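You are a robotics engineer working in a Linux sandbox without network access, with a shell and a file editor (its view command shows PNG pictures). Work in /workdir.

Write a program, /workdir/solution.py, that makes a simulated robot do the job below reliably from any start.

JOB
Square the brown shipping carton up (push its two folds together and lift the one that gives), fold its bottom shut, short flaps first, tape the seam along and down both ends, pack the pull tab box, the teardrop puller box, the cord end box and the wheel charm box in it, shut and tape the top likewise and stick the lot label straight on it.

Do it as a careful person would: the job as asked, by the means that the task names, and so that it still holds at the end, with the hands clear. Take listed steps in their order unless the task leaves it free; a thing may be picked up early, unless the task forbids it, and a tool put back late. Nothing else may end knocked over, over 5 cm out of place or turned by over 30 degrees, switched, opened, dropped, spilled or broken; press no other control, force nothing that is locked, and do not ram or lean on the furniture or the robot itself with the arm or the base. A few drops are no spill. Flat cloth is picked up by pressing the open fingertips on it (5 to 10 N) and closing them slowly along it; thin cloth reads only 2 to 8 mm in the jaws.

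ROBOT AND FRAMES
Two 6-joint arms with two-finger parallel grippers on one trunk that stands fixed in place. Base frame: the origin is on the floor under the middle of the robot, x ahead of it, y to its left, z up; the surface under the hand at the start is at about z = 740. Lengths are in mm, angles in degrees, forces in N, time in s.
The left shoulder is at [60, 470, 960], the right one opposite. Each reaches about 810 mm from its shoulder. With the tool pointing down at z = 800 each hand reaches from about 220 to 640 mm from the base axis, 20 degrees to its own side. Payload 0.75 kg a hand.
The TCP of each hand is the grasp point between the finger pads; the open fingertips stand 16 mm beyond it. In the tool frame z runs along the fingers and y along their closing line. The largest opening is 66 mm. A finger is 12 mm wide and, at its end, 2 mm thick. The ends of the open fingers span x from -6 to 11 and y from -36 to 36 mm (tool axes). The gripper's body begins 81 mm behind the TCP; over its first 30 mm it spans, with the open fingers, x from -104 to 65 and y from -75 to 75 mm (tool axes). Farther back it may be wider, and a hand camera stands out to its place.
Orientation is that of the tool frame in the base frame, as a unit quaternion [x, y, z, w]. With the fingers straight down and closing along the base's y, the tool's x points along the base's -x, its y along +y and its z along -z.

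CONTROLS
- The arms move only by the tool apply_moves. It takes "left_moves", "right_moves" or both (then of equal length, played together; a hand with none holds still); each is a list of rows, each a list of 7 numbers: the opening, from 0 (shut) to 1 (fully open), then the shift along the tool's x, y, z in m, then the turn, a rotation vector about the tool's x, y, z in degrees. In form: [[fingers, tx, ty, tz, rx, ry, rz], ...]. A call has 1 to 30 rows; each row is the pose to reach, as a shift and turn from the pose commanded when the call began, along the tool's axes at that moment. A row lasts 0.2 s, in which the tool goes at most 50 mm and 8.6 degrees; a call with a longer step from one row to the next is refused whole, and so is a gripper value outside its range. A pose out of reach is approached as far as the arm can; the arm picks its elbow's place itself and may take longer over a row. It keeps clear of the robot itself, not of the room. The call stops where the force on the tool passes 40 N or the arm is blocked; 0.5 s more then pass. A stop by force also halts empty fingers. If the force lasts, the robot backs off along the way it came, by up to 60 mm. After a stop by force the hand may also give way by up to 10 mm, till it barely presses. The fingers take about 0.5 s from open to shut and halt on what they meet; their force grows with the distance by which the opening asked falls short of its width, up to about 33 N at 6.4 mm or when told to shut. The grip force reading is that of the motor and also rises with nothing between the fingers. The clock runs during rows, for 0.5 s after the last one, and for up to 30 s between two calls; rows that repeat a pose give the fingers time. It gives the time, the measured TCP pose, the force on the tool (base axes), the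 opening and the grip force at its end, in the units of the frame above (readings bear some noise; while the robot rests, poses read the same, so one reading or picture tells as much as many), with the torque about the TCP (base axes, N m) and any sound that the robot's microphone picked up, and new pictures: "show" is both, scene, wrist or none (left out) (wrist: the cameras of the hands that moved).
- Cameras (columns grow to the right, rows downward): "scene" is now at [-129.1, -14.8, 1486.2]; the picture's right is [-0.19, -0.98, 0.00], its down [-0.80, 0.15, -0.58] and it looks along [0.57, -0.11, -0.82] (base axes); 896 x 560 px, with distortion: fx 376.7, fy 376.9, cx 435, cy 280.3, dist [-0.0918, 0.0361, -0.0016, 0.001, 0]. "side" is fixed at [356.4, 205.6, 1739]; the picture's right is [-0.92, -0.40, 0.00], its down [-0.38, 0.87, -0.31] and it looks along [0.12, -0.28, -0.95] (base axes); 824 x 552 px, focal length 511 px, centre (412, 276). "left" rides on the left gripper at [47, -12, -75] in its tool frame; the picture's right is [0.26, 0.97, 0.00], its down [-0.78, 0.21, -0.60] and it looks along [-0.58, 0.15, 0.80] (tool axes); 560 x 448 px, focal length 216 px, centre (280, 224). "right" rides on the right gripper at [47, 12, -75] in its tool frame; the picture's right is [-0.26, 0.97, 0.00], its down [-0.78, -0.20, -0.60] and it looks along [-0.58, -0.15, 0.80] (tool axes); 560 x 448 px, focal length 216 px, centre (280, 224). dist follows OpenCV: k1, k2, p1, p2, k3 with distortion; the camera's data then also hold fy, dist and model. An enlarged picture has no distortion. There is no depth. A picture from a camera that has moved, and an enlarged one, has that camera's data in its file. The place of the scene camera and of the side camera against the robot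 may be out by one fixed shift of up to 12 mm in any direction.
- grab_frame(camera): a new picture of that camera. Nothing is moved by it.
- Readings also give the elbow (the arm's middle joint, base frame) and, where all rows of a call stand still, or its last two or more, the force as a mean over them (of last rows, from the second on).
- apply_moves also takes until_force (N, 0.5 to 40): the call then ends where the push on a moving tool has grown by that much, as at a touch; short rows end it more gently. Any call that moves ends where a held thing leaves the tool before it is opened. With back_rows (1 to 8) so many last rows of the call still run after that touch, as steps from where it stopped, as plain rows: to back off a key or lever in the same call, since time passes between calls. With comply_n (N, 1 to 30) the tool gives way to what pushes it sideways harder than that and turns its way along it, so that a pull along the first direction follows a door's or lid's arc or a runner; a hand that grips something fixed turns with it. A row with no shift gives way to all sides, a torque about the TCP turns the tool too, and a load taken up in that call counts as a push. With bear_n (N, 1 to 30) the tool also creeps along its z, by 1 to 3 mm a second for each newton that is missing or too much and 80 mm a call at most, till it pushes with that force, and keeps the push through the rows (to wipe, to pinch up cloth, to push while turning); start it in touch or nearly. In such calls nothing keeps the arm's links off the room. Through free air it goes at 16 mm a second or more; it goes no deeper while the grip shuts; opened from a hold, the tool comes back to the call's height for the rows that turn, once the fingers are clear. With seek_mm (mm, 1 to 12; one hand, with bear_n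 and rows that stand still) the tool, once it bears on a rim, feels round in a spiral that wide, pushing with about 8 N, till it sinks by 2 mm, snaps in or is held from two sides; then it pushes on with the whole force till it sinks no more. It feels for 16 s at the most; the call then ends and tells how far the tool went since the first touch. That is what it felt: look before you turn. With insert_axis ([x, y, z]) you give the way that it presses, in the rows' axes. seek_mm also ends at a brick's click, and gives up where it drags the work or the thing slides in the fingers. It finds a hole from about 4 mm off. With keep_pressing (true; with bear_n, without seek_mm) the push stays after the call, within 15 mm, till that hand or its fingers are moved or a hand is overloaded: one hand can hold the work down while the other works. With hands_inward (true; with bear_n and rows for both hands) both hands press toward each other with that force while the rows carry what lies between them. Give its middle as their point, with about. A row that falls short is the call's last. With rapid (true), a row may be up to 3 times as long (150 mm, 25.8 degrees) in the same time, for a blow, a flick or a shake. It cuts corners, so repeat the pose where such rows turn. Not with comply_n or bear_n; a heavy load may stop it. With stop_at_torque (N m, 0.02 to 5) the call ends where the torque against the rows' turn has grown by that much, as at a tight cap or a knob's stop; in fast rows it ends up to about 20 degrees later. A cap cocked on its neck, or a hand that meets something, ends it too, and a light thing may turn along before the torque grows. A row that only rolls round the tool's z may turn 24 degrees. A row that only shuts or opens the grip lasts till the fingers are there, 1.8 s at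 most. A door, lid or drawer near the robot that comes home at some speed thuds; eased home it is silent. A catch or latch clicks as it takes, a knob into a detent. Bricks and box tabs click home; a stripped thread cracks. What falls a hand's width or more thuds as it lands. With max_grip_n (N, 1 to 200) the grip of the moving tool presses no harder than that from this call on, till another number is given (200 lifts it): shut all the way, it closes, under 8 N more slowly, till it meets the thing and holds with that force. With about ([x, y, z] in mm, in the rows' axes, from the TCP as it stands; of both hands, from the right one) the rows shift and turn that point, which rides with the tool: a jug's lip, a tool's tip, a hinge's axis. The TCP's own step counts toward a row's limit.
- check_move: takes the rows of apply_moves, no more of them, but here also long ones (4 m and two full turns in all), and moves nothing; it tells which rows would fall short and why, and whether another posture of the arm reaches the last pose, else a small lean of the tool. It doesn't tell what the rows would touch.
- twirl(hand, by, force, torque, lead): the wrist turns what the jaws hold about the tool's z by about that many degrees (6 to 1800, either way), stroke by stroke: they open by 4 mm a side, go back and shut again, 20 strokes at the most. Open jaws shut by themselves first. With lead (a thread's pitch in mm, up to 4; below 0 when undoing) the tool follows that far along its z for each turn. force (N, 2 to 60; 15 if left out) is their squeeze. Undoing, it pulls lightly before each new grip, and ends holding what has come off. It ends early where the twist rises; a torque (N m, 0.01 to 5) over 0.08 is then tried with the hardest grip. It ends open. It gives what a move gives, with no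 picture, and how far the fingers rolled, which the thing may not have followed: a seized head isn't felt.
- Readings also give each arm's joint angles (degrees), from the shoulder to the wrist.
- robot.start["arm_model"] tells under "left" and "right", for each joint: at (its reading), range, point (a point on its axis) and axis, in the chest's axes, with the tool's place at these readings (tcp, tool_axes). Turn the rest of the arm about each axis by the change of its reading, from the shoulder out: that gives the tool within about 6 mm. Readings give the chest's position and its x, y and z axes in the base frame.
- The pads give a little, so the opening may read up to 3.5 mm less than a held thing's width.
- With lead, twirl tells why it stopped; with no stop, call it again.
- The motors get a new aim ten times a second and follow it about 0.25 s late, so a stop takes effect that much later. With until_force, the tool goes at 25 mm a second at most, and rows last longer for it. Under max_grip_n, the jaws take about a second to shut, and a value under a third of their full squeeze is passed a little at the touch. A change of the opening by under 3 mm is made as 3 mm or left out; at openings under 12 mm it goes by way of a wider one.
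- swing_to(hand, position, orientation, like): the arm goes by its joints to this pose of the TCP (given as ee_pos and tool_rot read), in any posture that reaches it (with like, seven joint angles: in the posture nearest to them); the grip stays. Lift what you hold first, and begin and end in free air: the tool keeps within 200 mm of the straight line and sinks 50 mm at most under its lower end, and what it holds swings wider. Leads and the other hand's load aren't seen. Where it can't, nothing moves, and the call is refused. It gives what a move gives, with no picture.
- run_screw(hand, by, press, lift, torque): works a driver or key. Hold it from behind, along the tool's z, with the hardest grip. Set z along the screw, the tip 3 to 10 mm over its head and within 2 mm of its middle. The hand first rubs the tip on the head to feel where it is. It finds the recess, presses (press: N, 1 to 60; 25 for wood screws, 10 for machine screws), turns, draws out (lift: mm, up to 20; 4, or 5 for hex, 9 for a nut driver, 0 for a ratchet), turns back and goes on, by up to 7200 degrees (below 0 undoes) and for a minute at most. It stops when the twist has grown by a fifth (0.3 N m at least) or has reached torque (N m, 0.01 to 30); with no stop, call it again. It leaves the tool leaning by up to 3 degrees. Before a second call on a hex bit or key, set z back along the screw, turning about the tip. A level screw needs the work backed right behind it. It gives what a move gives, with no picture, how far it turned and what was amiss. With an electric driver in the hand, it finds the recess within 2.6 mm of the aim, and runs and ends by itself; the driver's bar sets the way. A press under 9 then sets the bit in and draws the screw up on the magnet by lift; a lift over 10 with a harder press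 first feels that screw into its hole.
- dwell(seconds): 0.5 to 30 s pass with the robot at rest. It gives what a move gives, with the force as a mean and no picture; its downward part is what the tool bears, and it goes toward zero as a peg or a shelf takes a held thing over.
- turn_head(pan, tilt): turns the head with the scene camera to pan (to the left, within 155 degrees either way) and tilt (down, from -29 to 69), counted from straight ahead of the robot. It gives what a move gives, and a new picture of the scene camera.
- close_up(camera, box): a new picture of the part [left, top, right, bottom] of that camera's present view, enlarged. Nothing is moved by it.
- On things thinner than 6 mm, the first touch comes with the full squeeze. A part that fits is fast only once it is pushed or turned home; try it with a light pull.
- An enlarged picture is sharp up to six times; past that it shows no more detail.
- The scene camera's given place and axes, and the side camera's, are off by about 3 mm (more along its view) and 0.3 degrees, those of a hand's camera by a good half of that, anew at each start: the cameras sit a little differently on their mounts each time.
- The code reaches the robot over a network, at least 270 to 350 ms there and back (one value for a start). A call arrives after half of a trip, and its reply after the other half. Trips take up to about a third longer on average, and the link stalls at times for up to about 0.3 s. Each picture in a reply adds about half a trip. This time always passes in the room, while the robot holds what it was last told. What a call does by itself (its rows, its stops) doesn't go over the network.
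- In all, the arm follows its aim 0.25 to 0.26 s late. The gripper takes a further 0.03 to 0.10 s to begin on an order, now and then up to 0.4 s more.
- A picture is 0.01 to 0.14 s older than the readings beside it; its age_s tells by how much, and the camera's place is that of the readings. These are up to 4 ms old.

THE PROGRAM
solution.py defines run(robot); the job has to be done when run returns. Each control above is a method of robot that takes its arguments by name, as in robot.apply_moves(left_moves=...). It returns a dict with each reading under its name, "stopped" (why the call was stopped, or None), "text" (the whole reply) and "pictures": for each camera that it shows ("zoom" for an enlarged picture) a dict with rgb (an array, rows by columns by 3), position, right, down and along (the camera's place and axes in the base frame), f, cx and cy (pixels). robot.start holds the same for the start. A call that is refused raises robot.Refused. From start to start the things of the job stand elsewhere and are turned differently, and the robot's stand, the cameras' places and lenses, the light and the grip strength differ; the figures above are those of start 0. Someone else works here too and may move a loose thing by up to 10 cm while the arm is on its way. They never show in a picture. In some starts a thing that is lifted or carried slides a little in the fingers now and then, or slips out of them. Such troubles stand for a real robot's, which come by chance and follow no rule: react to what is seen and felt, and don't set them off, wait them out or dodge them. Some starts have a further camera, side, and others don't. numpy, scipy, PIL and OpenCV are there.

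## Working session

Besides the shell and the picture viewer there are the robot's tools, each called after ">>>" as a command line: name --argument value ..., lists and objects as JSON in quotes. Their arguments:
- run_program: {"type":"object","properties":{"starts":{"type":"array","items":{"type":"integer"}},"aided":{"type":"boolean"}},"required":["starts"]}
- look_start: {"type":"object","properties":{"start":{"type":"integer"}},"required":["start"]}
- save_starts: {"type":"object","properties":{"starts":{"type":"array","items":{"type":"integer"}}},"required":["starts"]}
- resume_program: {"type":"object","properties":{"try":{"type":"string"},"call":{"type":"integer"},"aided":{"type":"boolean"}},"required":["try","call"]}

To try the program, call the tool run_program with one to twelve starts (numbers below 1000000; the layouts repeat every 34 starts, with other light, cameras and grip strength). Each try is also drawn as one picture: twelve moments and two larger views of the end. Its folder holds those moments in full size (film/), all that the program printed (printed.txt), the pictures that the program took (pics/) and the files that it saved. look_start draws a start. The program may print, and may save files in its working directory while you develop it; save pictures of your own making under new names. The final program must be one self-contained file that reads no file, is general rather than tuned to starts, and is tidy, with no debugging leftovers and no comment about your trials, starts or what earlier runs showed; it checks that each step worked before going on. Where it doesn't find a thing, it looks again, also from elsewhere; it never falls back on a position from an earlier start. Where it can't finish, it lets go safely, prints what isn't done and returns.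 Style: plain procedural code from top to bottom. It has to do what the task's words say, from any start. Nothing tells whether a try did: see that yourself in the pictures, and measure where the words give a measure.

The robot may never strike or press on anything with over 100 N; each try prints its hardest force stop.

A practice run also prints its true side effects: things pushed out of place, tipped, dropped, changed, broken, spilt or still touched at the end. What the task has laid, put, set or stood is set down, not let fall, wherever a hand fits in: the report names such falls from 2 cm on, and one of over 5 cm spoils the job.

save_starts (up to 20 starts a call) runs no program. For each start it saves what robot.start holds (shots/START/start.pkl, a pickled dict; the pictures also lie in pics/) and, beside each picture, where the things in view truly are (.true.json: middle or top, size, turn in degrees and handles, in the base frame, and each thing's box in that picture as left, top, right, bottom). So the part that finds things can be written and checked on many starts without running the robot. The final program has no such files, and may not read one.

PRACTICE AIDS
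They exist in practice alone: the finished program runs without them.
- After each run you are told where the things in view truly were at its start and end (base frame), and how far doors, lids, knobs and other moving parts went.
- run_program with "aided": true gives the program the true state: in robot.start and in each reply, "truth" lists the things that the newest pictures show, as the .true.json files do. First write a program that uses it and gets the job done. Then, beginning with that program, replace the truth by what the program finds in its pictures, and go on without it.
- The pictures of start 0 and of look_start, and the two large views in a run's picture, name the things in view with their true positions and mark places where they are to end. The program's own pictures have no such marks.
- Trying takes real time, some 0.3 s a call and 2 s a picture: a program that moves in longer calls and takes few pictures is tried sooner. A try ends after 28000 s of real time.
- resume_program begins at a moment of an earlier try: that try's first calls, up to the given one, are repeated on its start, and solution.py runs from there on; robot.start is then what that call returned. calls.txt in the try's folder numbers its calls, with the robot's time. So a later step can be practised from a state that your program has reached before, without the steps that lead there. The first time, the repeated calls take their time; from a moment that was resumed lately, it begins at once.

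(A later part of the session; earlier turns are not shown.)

```bash
cd /workdir && cat dev/core.py
```

```text
import re

import numpy as np
import cv2
from scipy.optimize import least_squares
from scipy.spatial.transform import Rotation

HANDS = ('left', 'right')
JOINTS = [0, 1, 3, 4, 5, 6]
TABLE = 740.0

# Joint servos: stiffness (N m / rad), droop under the arm's weight (deg / N m), friction band (deg).
STIFFNESS = np.array([65, 265, 230, 10, 37, 10.0])
DROOP = np.array([0, .11, .11, .35, .15, 0])
FRICTION = np.array([.13, .25, .48, .2, .25, .24])
FRICTION_PER_LOAD = np.array([0, .055, 0, .1, .1, 0])

bot = None
arm = {}
latest = {}


class Trouble(Exception):
    """A step did not go as planned."""


# ---------------------------------------------------------------- geometry

def vec(*a):
    return np.array(a if len(a) > 1 else a[0], float)


def unit(v):
    return vec(v) / np.linalg.norm(v)


def rot(v):
    return Rotation.from_rotvec(np.radians(vec(v))).as_matrix()


def rotvec(R):
    return np.degrees(Rotation.from_matrix(R).as_rotvec())


def rx(a):
    return rot([a, 0, 0])


def ry(a):
    return rot([0, a, 0])


def rz(a):
    return rot([0, 0, a])


def axes(z, y):
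    """Tool orientation with the fingers along z and the closing line nearest to y."""
    z = unit(z)
    y = unit(vec(y) - z * (vec(y) @ z))
    return np.column_stack([np.cross(y, z), y, z])


def sind(a):
    return np.sin(np.radians(a))


def cosd(a):
    return np.cos(np.radians(a))


DOWN = axes([0, 0, -1], [0, 1, 0])
UP = vec(0, 0, 1)


# ---------------------------------------------------------------- arms

def forward(h, q):
    """Tool place, tool axes, and the joints' points and axes at these true joint angles."""
    a = arm[h]
    R, t, points, lines = np.eye(3), a['chest'].copy(), [], []
    for c, u, K, angle in zip(a['points'], a['axes'], a['cross'], np.radians(q - a['zero'])):
        points.append(R @ c + t)
        lines.append(R @ u)
        Q = np.eye(3) + np.sin(angle) * K + (1 - np.cos(angle)) * K @ K
        t = t + R @ (c - Q @ c)
        R = R @ Q
    return R @ a['tcp'] + t, R @ a['tool'], vec(points), vec(lines)


def joint_step(state, p, R):
    """Joint change (deg) that takes the arm from this state toward a pose, and how far off it is."""
    p0, R0, points, lines = state
    miss = np.r_[p - p0, np.radians(rotvec(R @ R0.T)) * 200]
    J = np.vstack([np.cross(lines, p0 - points).T, lines.T * 200])
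    return np.degrees(J.T @ np.linalg.solve(J @ J.T + 30 * np.eye(6), miss)), np.linalg.norm(miss)


def inverse(h, p, R, q):
    for _ in range(25):
        step, miss = joint_step(forward(h, q), p, R)
        if miss < .1:
            break
        q = np.clip(q + step * min(1, 15 / np.abs(step).max()), *arm[h]['range'])
    return q, miss


def posture(h, p, R):
    """Joint angles for a tool pose, with the wrist bent the usual way."""
    wrist = p - 200 * R[:, 2] - arm[h]['points'][1]
    waist = np.degrees(np.arctan2(wrist[1], wrist[0])) * arm[h]['axes'][0][2]
    found = [inverse(h, p, R, vec(waist, 15, 90, forearm, 60, roll)) for forearm in (0, -100, 100) for roll in (0, -120, 120)]
    return min(found, key=lambda f: max(f[1], .5) + 5 * (f[0][4] < 0))[0]


def weight_torque(p, R, points, lines):
    torque = np.cross(lines, p - 120 * R[:, 2] - points)[:, 2] * .012
    torque[:3] += np.cross(lines, (points[2] + points[4]) / 2 - points)[:3, 2] * .01
    torque[1] += np.cross(lines[1], points[2] - points[1])[2] * .008
    return torque


def command_for(h, p, R, push):
    """The pose to command so that the soft arm gets to (p, R) and pushes there with that force."""
    a = arm[h]
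    q, _ = inverse(h, p, R, a['q'])
    a['side'] = np.clip(a['side'] + (q - a['q']) / .08, -1, 1)
    a['trim'] *= np.exp(-np.abs(q - a['q']).max() / 40)
    a['q'] = q
    p0, R0, points, lines = forward(h, q)
    weight = weight_torque(p0, R0, points, lines)
    torque = np.cross(lines, p0 + R0 @ a['contact'] - points) @ push / 1000
    torque += np.cross(lines, p0 + R0 @ a['load_at'] - points)[:, 2] * a['load'] / 1000
    lead = DROOP * weight + a['side'] * (FRICTION + FRICTION_PER_LOAD * np.abs(weight))
    p1, R1, _, _ = forward(h, q - a['offset'] + lead + a['trim'] + np.degrees(torque / STIFFNESS))
    return p + p1 - p0, R1 @ R0.T @ R


def take_readings(reply):
    """Notes a reply; the hands' poses are corrected by the joints' offsets."""
    latest.clear()
    latest.update(reply)
    for h in HANDS:
        a = arm[h]
        a['read'] = vec(reply[h + '_ee_pos']), Rotation.from_quat(reply[h + '_tool_rot']).as_matrix()
        q = vec(reply[h + '_joint angles'])[JOINTS]
        (p0, R0, _, _), (p1, R1, _, _) = forward(h, q), forward(h, q + a['offset'])
        a.update(at=a['read'][0] + p1 - p0, facing=R1 @ R0.T @ a['read'][1], angles=q + a['offset'],
                 force=vec(reply[h + '_wrist_force']), width=reply[h + '_gripper_width'])
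    return reply


def adopt(h):
    """Plan on from where the hand is read to be."""
    a = arm[h]
    a.update(p=a['at'].copy(), R=a['facing'].copy(), q=a['angles'].copy(), push=np.zeros(3),
             side=np.zeros(6), trim=np.zeros(6))


def restart(h):
    """Commands the pose where the hand is, so that the commanded pose is known again."""
    a = arm[h]
    adopt(h)
    p, R = command_for(h, a['p'], a['R'], a['push'])
    take_readings(bot.swing_to(hand=h, position=p.tolist(), orientation=Rotation.from_matrix(R).as_quat().tolist(),
                               like=list(map(float, latest[h + '_joint angles']))))
    a['sent'] = a['read'] if latest['stopped'] else (p, R)


def start_arms(robot):
    global bot
    bot = robot
    for h in HANDS:
        m = robot.start['arm_model'][h]
        pick = lambda key: vec([m[key][j] for j in JOINTS])
        lines = vec([unit(u) for u in pick('axis')])
        arm[h] = dict(chest=vec(robot.start['chest position']), points=pick('point'), axes=lines, zero=pick('at'),
                      cross=[np.cross(np.eye(3), u) for u in lines], range=pick('range').T, tcp=vec(m['tcp']),
                      tool=vec(m['tool_axes']).T, contact=vec(2.5, 0, 16), load=0.0, load_at=np.zeros(3),
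                      offset=np.zeros(6), holds=None, g=min(1.0, robot.start[h + '_gripper_width'] / 66))
    take_readings(robot.start)


def to(p=None, R=None, g=None, push=None):
    """A way point: place of the hand's contact point, orientation, opening and push. None keeps each as it is."""
    return p, R, g, push


def via(h, p, R, g=None):
    """Way points for a straight line on which the hand turns as its joints like best."""
    a = arm[h]
    start, turn = aim(h), posture(h, vec(p) - R @ a['contact'], R) - a['q']
    parts = int(max(np.abs(turn).max() / 15, np.linalg.norm(p - start) / 45)) + 1
    return [to(start + (p - start) * f, forward(h, a['q'] + turn * f)[1], g) for f in np.arange(1, parts) / parts] + [to(p, R, g)]


def aim(h):
    """Where the hand's contact point is meant to be."""
    return arm[h]['p'] + arm[h]['R'] @ arm[h]['contact']


def point(h):
    """Where the hand's contact point is read to be."""
    return arm[h]['at'] + arm[h]['facing'] @ arm[h]['contact']


def send(rows, **options):
    """Plays rows of commanded poses, {hand: [(p, R, g)]}. A flap that leaves the jaws does not end them."""
    fine = {h: [] for h in rows}
    before = {h: arm[h]['sent'] for h in rows}
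    for i in range(len(next(iter(rows.values())))):
        parts = int(max(max(np.linalg.norm(rows[h][i][0] - before[h][0]) / 48,
                            np.linalg.norm(rotvec(before[h][1].T @ rows[h][i][1])) / 8.4) for h in rows)) + 1
        for h in rows:
            (p0, R0), (p, R, g) = before[h], rows[h][i]
            fine[h] += [(p0 + (p - p0) * k / parts, R0 @ rot(rotvec(R0.T @ R) * k / parts), g) for k in range(1, parts + 1)]
            before[h] = p, R
    count = len(next(iter(fine.values())))
    for i in range(0, count, 30):
        moves = {}
        for h in fine:
            p0, R0 = arm[h]['sent']
            moves[h + '_moves'] = [list(map(float, np.r_[g, R0.T @ (p - p0) / 1000, rotvec(R0.T @ R)]))
                                   for p, R, g in fine[h][i:i + 30]]
            arm[h]['sent'] = fine[h][min(i + 30, count) - 1][:2]
        why = take_readings(bot.apply_moves(**moves, **options))['stopped']
        if not why and 'out of reach' not in latest['text']:
            continue
        plans = {h: dict(arm[h]) for h in HANDS}
        for h in HANDS:
            restart(h)
        row = re.search(r'row (\d+)', why or '')
        if not (row and 'left the tool' in why) or any(arm[h]['holds'] and h + ' hand' in why for h in HANDS):
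            raise Trouble(why or 'a pose was out of reach')
        done = i + int(row.group(1)) - 1
        rest = {h: fine[h][done:] if h in fine else [plans[h]['sent'] + (plans[h]['g'],)] * (count - done) for h in HANDS}
        for h in HANDS:
            arm[h].update({key: plans[h][key] for key in ('p', 'R', 'q', 'push', 'side', 'trim')})
        return send(rest, **options)


def move(left=None, right=None, step=35, turn=7, **options):
    """Takes the hands through their way points, leg by leg together; step and turn are per row."""
    ways = {h: w if isinstance(w, list) else [w] for h, w in zip(HANDS, (left, right)) if w is not None}
    rows = {h: [] for h in ways}
    for i in range(max(map(len, ways.values()))):
        legs, count = {}, 1
        for h in ways:
            a = arm[h]
            p, R, g, push = ways[h][i] if i < len(ways[h]) else to()
            shift = np.zeros(3) if p is None else vec(p) - aim(h)
            spin = np.zeros(3) if R is None else rotvec(a['R'].T @ R)
            more = np.zeros(3) if push is None else vec(push) - a['push']
            a['g'] = a['g'] if g is None else g
            legs[h] = aim(h), shift, a['R'], spin, a['push'], more
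            count = max(count, np.linalg.norm(shift) / step, np.linalg.norm(spin) / turn, np.linalg.norm(more) / 4)
        count = int(np.ceil(count - 1e-6))
        for h, (p, shift, R, spin, push, more) in legs.items():
            a = arm[h]
            for f in np.arange(1, count + 1) / count:
                a['R'] = R @ rot(spin * f)
                a['p'] = p + shift * f - a['R'] @ a['contact']
                a['push'] = push + more * f
                rows[h].append(command_for(h, a['p'], a['R'], a['push']) + (a['g'],))
    return send(rows, **options)


def go(h, ways, **options):
    return move(**{h: ways}, **options)


def settle(*hands, within=1.0, tries=3):
    """Trims the commands of free hands until the readings agree with the plan."""
    for _ in range(tries):
        off = [h for h in hands if np.linalg.norm(point(h) - aim(h)) > within]
        if not off:
            break
        for h in off:
            a = arm[h]
            p, R, points, lines = forward(h, a['angles'])
            miss, _ = joint_step((a['at'], a['facing'], points, lines), a['p'], a['R'])
            way = np.where(np.abs(miss) > .05, np.sign(miss), a['side'])
            a['trim'] += np.clip(miss * np.where(way * a['side'] > .5, 1, .4), -3, 3)
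            a['side'] = way
        move(**{h: [to(), to()] for h in off})


def give(h, direction):
    """Millimetres that the hand's contact point yields per newton along a direction."""
    p, R, points, lines = forward(h, arm[h]['q'])
    lever = np.cross(lines, p + R @ arm[h]['contact'] - points) @ direction
    return np.sum(lever ** 2 / STIFFNESS) / 1000


def feel(ways, reach=40, hold=3, firm=4.5):
    """Steps the hands on, {hand: direction}, until each meets something; it then rests there with a light push."""
    todo, gone, free = list(ways), dict.fromkeys(ways, 0), {}
    while todo and min(gone[h] for h in todo) < reach:
        steps = {h: np.clip(6 * give(h, ways[h]), 3, 8) for h in todo}
        move(**{h: to(aim(h) + steps[h] * ways[h]) for h in todo}, step=8)
        for h in list(todo):
            gone[h] += steps[h]
            force = -arm[h]['force'] @ ways[h]
            free[h] = min(free.get(h, 7), force) if h in free else np.clip(force, 2, 7)
            lag = (aim(h) - point(h)) @ ways[h]
            print('   lag', h, round(lag, 1), point(h), arm[h]['force'])
            if force > max(free[h], 2) + firm and lag > 0:
                todo.remove(h)
                arm[h]['p'] = arm[h]['p'] - lag * ways[h]
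                arm[h]['q'] = inverse(h, arm[h]['p'], arm[h]['R'], arm[h]['q'])[0]
                arm[h]['push'] = hold * ways[h]
    move(**{h: to() for h in ways})
    return not todo
```

```bash
cd /workdir && cat dev/steps.py
```

```text
# ---------------------------------------------------------------- folding

HALF_LENGTH, HALF_WIDTH = 114, 78
TIP = vec(2.5, 0, 16)
PAD = vec(2.5, 0, 6)
SHUT_JAWS = [to(g=0), to(), to(), to()]
carton = {}


def stand_at(centre, yaw):
    """Notes where the carton stands: s runs along its seam to the left, c across it away from the robot."""
    carton.update(centre=vec(centre[0], centre[1], 0), yaw=yaw, s=rz(yaw) @ vec(0, 1, 0), c=rz(yaw) @ vec(1, 0, 0))
    return carton['s'], carton['c']


def on(s, c, z):
    return carton['centre'] + s * carton['s'] + c * carton['c'] + z * UP


def leaning(toward, by, closing):
    """Tool orientation for fingers that point down and, by that angle, toward a level direction."""
    return axes(toward * sind(by) - UP * cosd(by), closing)


def short_flap_arc(end, hinge, angle, off=0):
    """The place for a fingertip that pushes a short flap (end: 1 left, -1 right) which stands at that angle."""
    r = 62 - angle / 6
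    return on(end * (111 - r * sind(angle) + (7 + off) * cosd(angle)), 0, hinge + r * cosd(angle) + (7 + off) * sind(angle))


def fold_short_flaps(hinge, goal):
    """Creases the right flap until it stays down, and leaves the left hand holding the left one down."""
    s, c = carton['s'], carton['c']
    arm['right']['contact'], arm['left']['contact'] = PAD, TIP

    def pinch(angle, back=0):
        Q, R = rot(-carton['c'] * angle), leaning(carton['c'], 25, carton['s'])
        return on(-111, -10, hinge) + Q @ (67 * UP - back * R[:, 2]), Q @ R

    go('right', via('right', *pinch(0, 55), .55) + [to(*pinch(0, 25)), to(*pinch(0))] + SHUT_JAWS)
    go('right', [to(*pinch(a)) for a in (8, 16, 24, 32, 40, 32, 24)], turn=4)
    was = carton['centre'], carton['yaw']
    way = []
    for f in (.25, .5, .75, 1):
        s, c = stand_at(was[0] + (goal[0] - was[0]) * f, was[1] + (goal[1] - was[1]) * f)
        way.append(to(*pinch(22)))
    go('right', way + [to(), to(g=.35), to(), to(*pinch(22, 45))], step=15, turn=4)
    check('creased')

    arm['right']['contact'] = TIP
    left, right = leaning(-s, 28, c), leaning(s, 50, -c)
    move(via('left', on(175, 0, hinge + 70), left, 1), [to(on(-150, 0, hinge + 120), right, 1)])
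    move([to(on(135, 0, hinge - 5)), to(on(118, 0, hinge - 5))], [to(short_flap_arc(-1, hinge, 10, 25)), to(short_flap_arc(-1, hinge, 18, 4))], step=20)
    pushes = [(a, 3 * cosd(a) * s) for a in (30, 45, 60, 75, 90)]
    move([to(push=-f) for a, f in pushes], [to(short_flap_arc(-1, hinge, a), push=f - 4 * sind(a) * UP) for a, f in pushes] + [to()], step=8)
    check('pushed')
    upright = leaning(c, 10, s)
    move([to(push=[0, 0, 0]), to(aim('left') + 15 * s, g=0), to(short_flap_arc(1, hinge, 0, 10) + 20 * c)],
         [to(short_flap_arc(-1, hinge, 70, 10), push=[0, 0, 0]), to(on(-95, 0, hinge + 85)), to(on(-92, 0, hinge + 85), upright)])
    go('right', [to(on(-92, 0, hinge + 40)), to(on(-92, 0, hinge - 23)), to(on(-109, 0, hinge - 23), g=14 / 66), to(), to()], step=12)
    check('straddled')
    go('right', [to(g=.5), to(on(-88, 0, hinge - 20), g=.8)], step=8)
    pushes = [(a, 4 * cosd(a) * s) for a in (0, 15, 30, 45, 60, 75, 92)]
    move([to(short_flap_arc(1, hinge, a) + 20 * c, push=-f - 3 * sind(a) * UP) for a, f in pushes] + [to()],
         [to(push=f) for a, f in pushes], step=8)
    check('left pushed')
    go('right', [to(on(-92, 0, hinge - 20), g=1, push=[0, 0, 0]), to(), to(on(-92, 0, hinge + 95))], step=20)
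    check('shorts')


def fold_long_flaps(hinge):
    """Creases both long flaps and leaves the left hand holding them shut."""
    s, c = carton['s'], carton['c']
    arm['right']['contact'] = PAD

    def pinch(side, angle, back=0):
        Q, R = rot(-side * s * angle), leaning(s, 58, side * c)
        return on(-94, side * 75.5, hinge) + Q @ (63 * UP - back * R[:, 2]), Q @ R

    go('right', via('right', on(-150, -76, hinge + 125), pinch(-1, 0)[1], .5) + [to(*pinch(-1, 0, 45)), to(*pinch(-1, 0, 20)), to(*pinch(-1, 0))] + SHUT_JAWS)
    go('right', [to(*pinch(-1, a)) for a in range(8, 49, 8)], turn=4)
    check('near 48')
    go('left', [to(on(100, 20, hinge + 28), push=[0, 0, 0]), to(on(165, 0, hinge + 85), leaning(-s, 28, c), 1)])
    go('right', [to(*pinch(-1, a)) for a in (56, 64, 72, 78, 78, 65, 52, 44)] + [to(g=.3), to(), to(*pinch(-1, 42, 55))], turn=4.5)
    check('near')
    go('right', [to(aim('right') - 15 * s + 40 * UP)])
    go('right', via('right', on(-145, 60, hinge + 110), pinch(1, 0)[1], .5) + [to(*pinch(1, 0, 45)), to(*pinch(1, 0, 20)), to(*pinch(1, 0))] + SHUT_JAWS)
    go('right', [to(*pinch(1, a)) for a in range(8, 73, 8)], turn=4)
    check('far')
    go('left', [to(on(85, -20, hinge + 85)), to(on(75, -20, hinge + 65)), to(on(75, -12, hinge + 45)), to(on(75, 0, hinge + 30), push=-4 * UP)], step=12)
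    go('right', [to(*pinch(1, 60), .35), to(), to(aim('right') - 45 * s + 8 * UP), to(aim('right') - 100 * s + 50 * UP)], step=15)
    check('out')
    go('left', [to(on(75, 0, hinge + 18), g=.7, push=-8 * UP), to(on(75, 0, hinge + 6), g=.5, push=-15 * UP), to()], step=5)
    check('shut')


# ---------------------------------------------------------------- taping

GRIP_ON_GUN = vec(-40, -18.3, 5)
ROLLER_IN_HAND = vec(-179, -32.2, 5)


def gun_leaning(by):
    """Tool orientation in which the gun's handle leads along the seam, raised by that angle."""
    s = carton['s']
    return axes(carton['c'], UP * cosd(by) - s * sind(by))


def take_gun(place, yaw):
    a = arm['right']
    a['contact'] = vec(2.5, 0, 0)
    grip = place + rz(yaw) @ GRIP_ON_GUN
    go('right', via('right', grip + 130 * UP, rz(yaw) @ DOWN, 1) + [to(grip + 60 * UP), to(grip + 28 * UP)])
    settle('right')
    go('right', [to(grip)] + SHUT_JAWS, step=10)
    a.update(holds='tape gun', load=2.6, load_at=vec(-70, 25, 0))
    go('right', [to(grip + 30 * UP), to(grip + 100 * UP)], step=15)
    go('right', to([420, -470, 1000]))


def put_gun_back(place, yaw):
    a = arm['right']
    a['contact'] = vec(2.5, 0, 0)
    grip = place + rz(yaw) @ GRIP_ON_GUN
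    go('right', via('right', vec(420, -470, 1020), rz(yaw) @ DOWN) + [to(grip + 110 * UP), to(grip + 40 * UP)])
    go('right', [to(grip), to()], step=8)
    a.update(holds=None, load=0.0)
    go('right', [to(), to(g=.8), to(), to(), to(grip + 60 * UP), to(grip + 180 * UP)])


def tape_seam(top, skip=0):
    """Rolls one strip up the right end, along the seam and down the left end, and cuts it."""
    s, c = carton['s'], carton['c']
    a = arm['right']
    if not skip:
        go('right', via('right', on(-172, 0, top + 190), gun_leaning(68)))
        a['contact'] = ROLLER_IN_HAND
        go('right', [to(on(-152, 0, top - 25), gun_leaning(90)), to(on(-142, 0, top - 45))], step=20)
        rep('right', 'free')
        settle('right')
        check('gun')

    go('right', [to(on(-126, 0, top - 45)), to(push=5 * s), to(), to(on(-126, 0, top - 6))], step=5)
    check('wall')
    go('right', [to(on(-126, 0, top + 16)), to(on(-108, 0, top + 20), push=[0, 0, 0]), to(on(-90, 0, top + 18))], step=5)
    check('over')
    go('right', [to(on(-88, 0, top + 12)), to(push=-6 * UP), to()], step=5)
    check('edge')
    if (aim('right') - point('right')) @ s > 20:
        raise Trouble('edge')
    go('right', to(on(0, 0, top + 12), gun_leaning(90)), step=10)
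    away = unit(.62 * s + .78 * c)
    go('left', [to(push=[0, 0, 0]), to(on(85, 15, top + 30)), to(on(66, 58, top + 30), leaning(-away, 50, np.cross(away, UP)), .45),
                to(on(62, 55, top + 4)), to(push=-14 * UP)], step=15)
    check('half')
    go('right', [to(on(60, 0, top + 12), gun_leaning(60), push=-5 * UP), to(on(105, 0, top + 12), gun_leaning(42), push=-4 * UP)], step=8, turn=4)
    check('end')
    go('right', [to(on(122, 0, top + 12), gun_leaning(40)), to(on(134, 0, top + 4), push=-2 * UP), to(on(132, 0, top - 6), push=[0, 0, 0]), to()], step=5)
    check('off')
    go('right', [to(on(126, 0, top - 6)), to(push=-4 * s), to()], step=5)
    check('edge2')
    go('right', [to(on(126, 0, top - 48)), to()], step=5)
    check('wall2')
    for lean in (50, 60, 70):
        go('right', [to(R=gun_leaning(lean)), to()], turn=3)
        check('cut')
        if 'snap' in latest['text']:
            break
    go('right', [to(push=[0, 0, 0]), to(on(150, 0, top - 35), gun_leaning(65)), to(on(150, -10, top + 50), gun_leaning(75))], step=15)
    go('left', [to(push=[0, 0, 0]), to(aim('left') + 40 * UP + 30 * away), to(on(200, 150, top + 100))])
    check('taped')
    go('right', [to(on(0, -20, top + 60), gun_leaning(90)), to(on(-130, -20, top + 60))])


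# ---------------------------------------------------------------- carrying the carton

def clasp(pose, z, roll, gap=0, squeeze=0):
    """Way points at which the open fingertips of both hands point at the carton's end walls."""
    s, c = stand_at(*pose)
    lean = 90 - 12 * cosd(roll)
    return [to(on(end * (HALF_LENGTH + gap), 0, z), rot(-s * roll) @ leaning(-end * s, lean, -end * c), 1, -end * squeeze * s)
            for end in (1, -1)]


def both(legs, **options):
    return move(*map(list, zip(*legs)), **options)


def between(start, goal, f):
    return start[0] + (goal[0] - start[0]) * f, start[1] + (goal[1] - start[1]) * f


def take_carton(z, roll, squeeze):
    pose = carton['centre'], carton['yaw']
    for h in HANDS:
        arm[h]['contact'] = TIP
    move(*[via(h, *way[:3]) for h, way in zip(HANDS, clasp(pose, 970, roll, 50))])
    both([clasp(pose, z + 30, roll, 25), clasp(pose, z, roll, 14)])
    settle(*HANDS, within=2, tries=2)
    both([clasp(pose, z, roll, 1)] + [clasp(pose, z, roll, 1, squeeze)] * 2, step=6)
    check('clasped')
    return pose


def leave_carton(pose, z, roll, squeeze):
    both([clasp(pose, z - 4, roll, 1, squeeze)] * 2, step=5)
    check('down')
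    both([clasp(pose, z - 2, roll, 1), clasp(pose, z + 2, roll, 15)], step=6)
    both([clasp(pose, z + 40, roll, 30), clasp(pose, 980, roll, 50)])


def turn_over(goal):
    """Lifts the carton between both hands, rolls it half a turn and sets it down at the goal."""
    start = take_carton(828, -15, 5)
    both([clasp(start, 850, -15, 1, 5)] + [clasp(between(start, goal, f), 885, -15, 1, 5) for f in (1 / 3, 2 / 3, 1)], step=15, turn=4)
    check('lifted')
    both([clasp(goal, 885, roll, 1, 5) for roll in (30, 75, 120, 165)], turn=6)
    check('rolled')
    both([clasp(goal, 835, 165, 1, 5)], step=12)
    leave_carton(goal, 821, 165, 5)
    check('upright')


def shift_carton(goal):
    """Carries the upright carton to the goal, barely off the table."""
    start = take_carton(821, 160, 7)
    both([clasp(between(start, goal, f), 829, 160, 1, 7) for f in (0, 1 / 3, 2 / 3, 1)], step=12, turn=3)
    leave_carton(goal, 821, 160, 7)
    check('shifted')


# ---------------------------------------------------------------- boxes

BOX_HEIGHT, BOX_GRIP_DEPTH, BOX_GRIP_AHEAD = 34, 14, 15


def box_grip(centre, ahead, floor):
    """Fingertip place and tool orientation for a box whose long side runs toward ahead."""
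    return (vec(centre[0], centre[1], floor + BOX_HEIGHT - BOX_GRIP_DEPTH) + BOX_GRIP_AHEAD * ahead,
            leaning(ahead, 20, np.cross(UP, ahead)))


def strain(h, p, R):
    """How awkward a pose of the contact point is for the arm; under 100 it is easy."""
    p = p - R @ arm[h]['contact']
    q, miss = inverse(h, p, R, posture(h, p, R))
    return 50 * miss + abs(q[5]) / 2 + abs(q[3]) / 4 + 4 * max(0, 55 - q[2]) + 5 * max(0, 30 - q[4])


def easiest_way(centre, yaws):
    ways = [rz(yaw) @ vec(1, 0, 0) for yaw in yaws]
    return min(ways, key=lambda ahead: sum(strain('left', *box_grip(centre, ahead, z)) for z in (TABLE, TABLE + 110)))


def take_box(centre, yaw):
    arm['left']['contact'] = TIP
    p, R = box_grip(centre, easiest_way(centre, (yaw, yaw + 180)), TABLE)
    go('left', via('left', p + 110 * UP, R, 1) + [to(p + 35 * UP)])
    settle('left')
    go('left', [to(p)] + SHUT_JAWS + [to(), to()], step=10, max_grip_n=14)
    rep('left', 'gripped')
    arm['left']['holds'] = 'box'
    go('left', [to(p + 20 * UP), to(p + 110 * UP)], step=20)


def put_box(centre, ahead, floor, clear, tilt=0):
    """Sets the held box down there, from that height; tilted, it lands on its right edge and rocks flat."""
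    p, R = box_grip(centre, ahead, floor)
    edge, Q = vec(centre[0], centre[1], floor) - 26 * np.cross(UP, ahead), rot(ahead * tilt)
    p, R = edge + Q @ (p - edge), Q @ R
    above = vec(p[0], p[1], clear)
    go('left', to(vec(*aim('left')[:2], max(clear, aim('left')[2]))))
    go('left', via('left', above, R))
    settle('left')
    go('left', [to(p + 18 * UP)], step=15)
    go('left', [to(p + UP), to()], step=5)
    rep('left', 'set')
    arm['left']['holds'] = None
    go('left', [to(p + 2 * UP, g=.92), to(), to(), to(p + 25 * Q @ UP), to(above + 9 * (Q @ UP - UP))], step=20)
```

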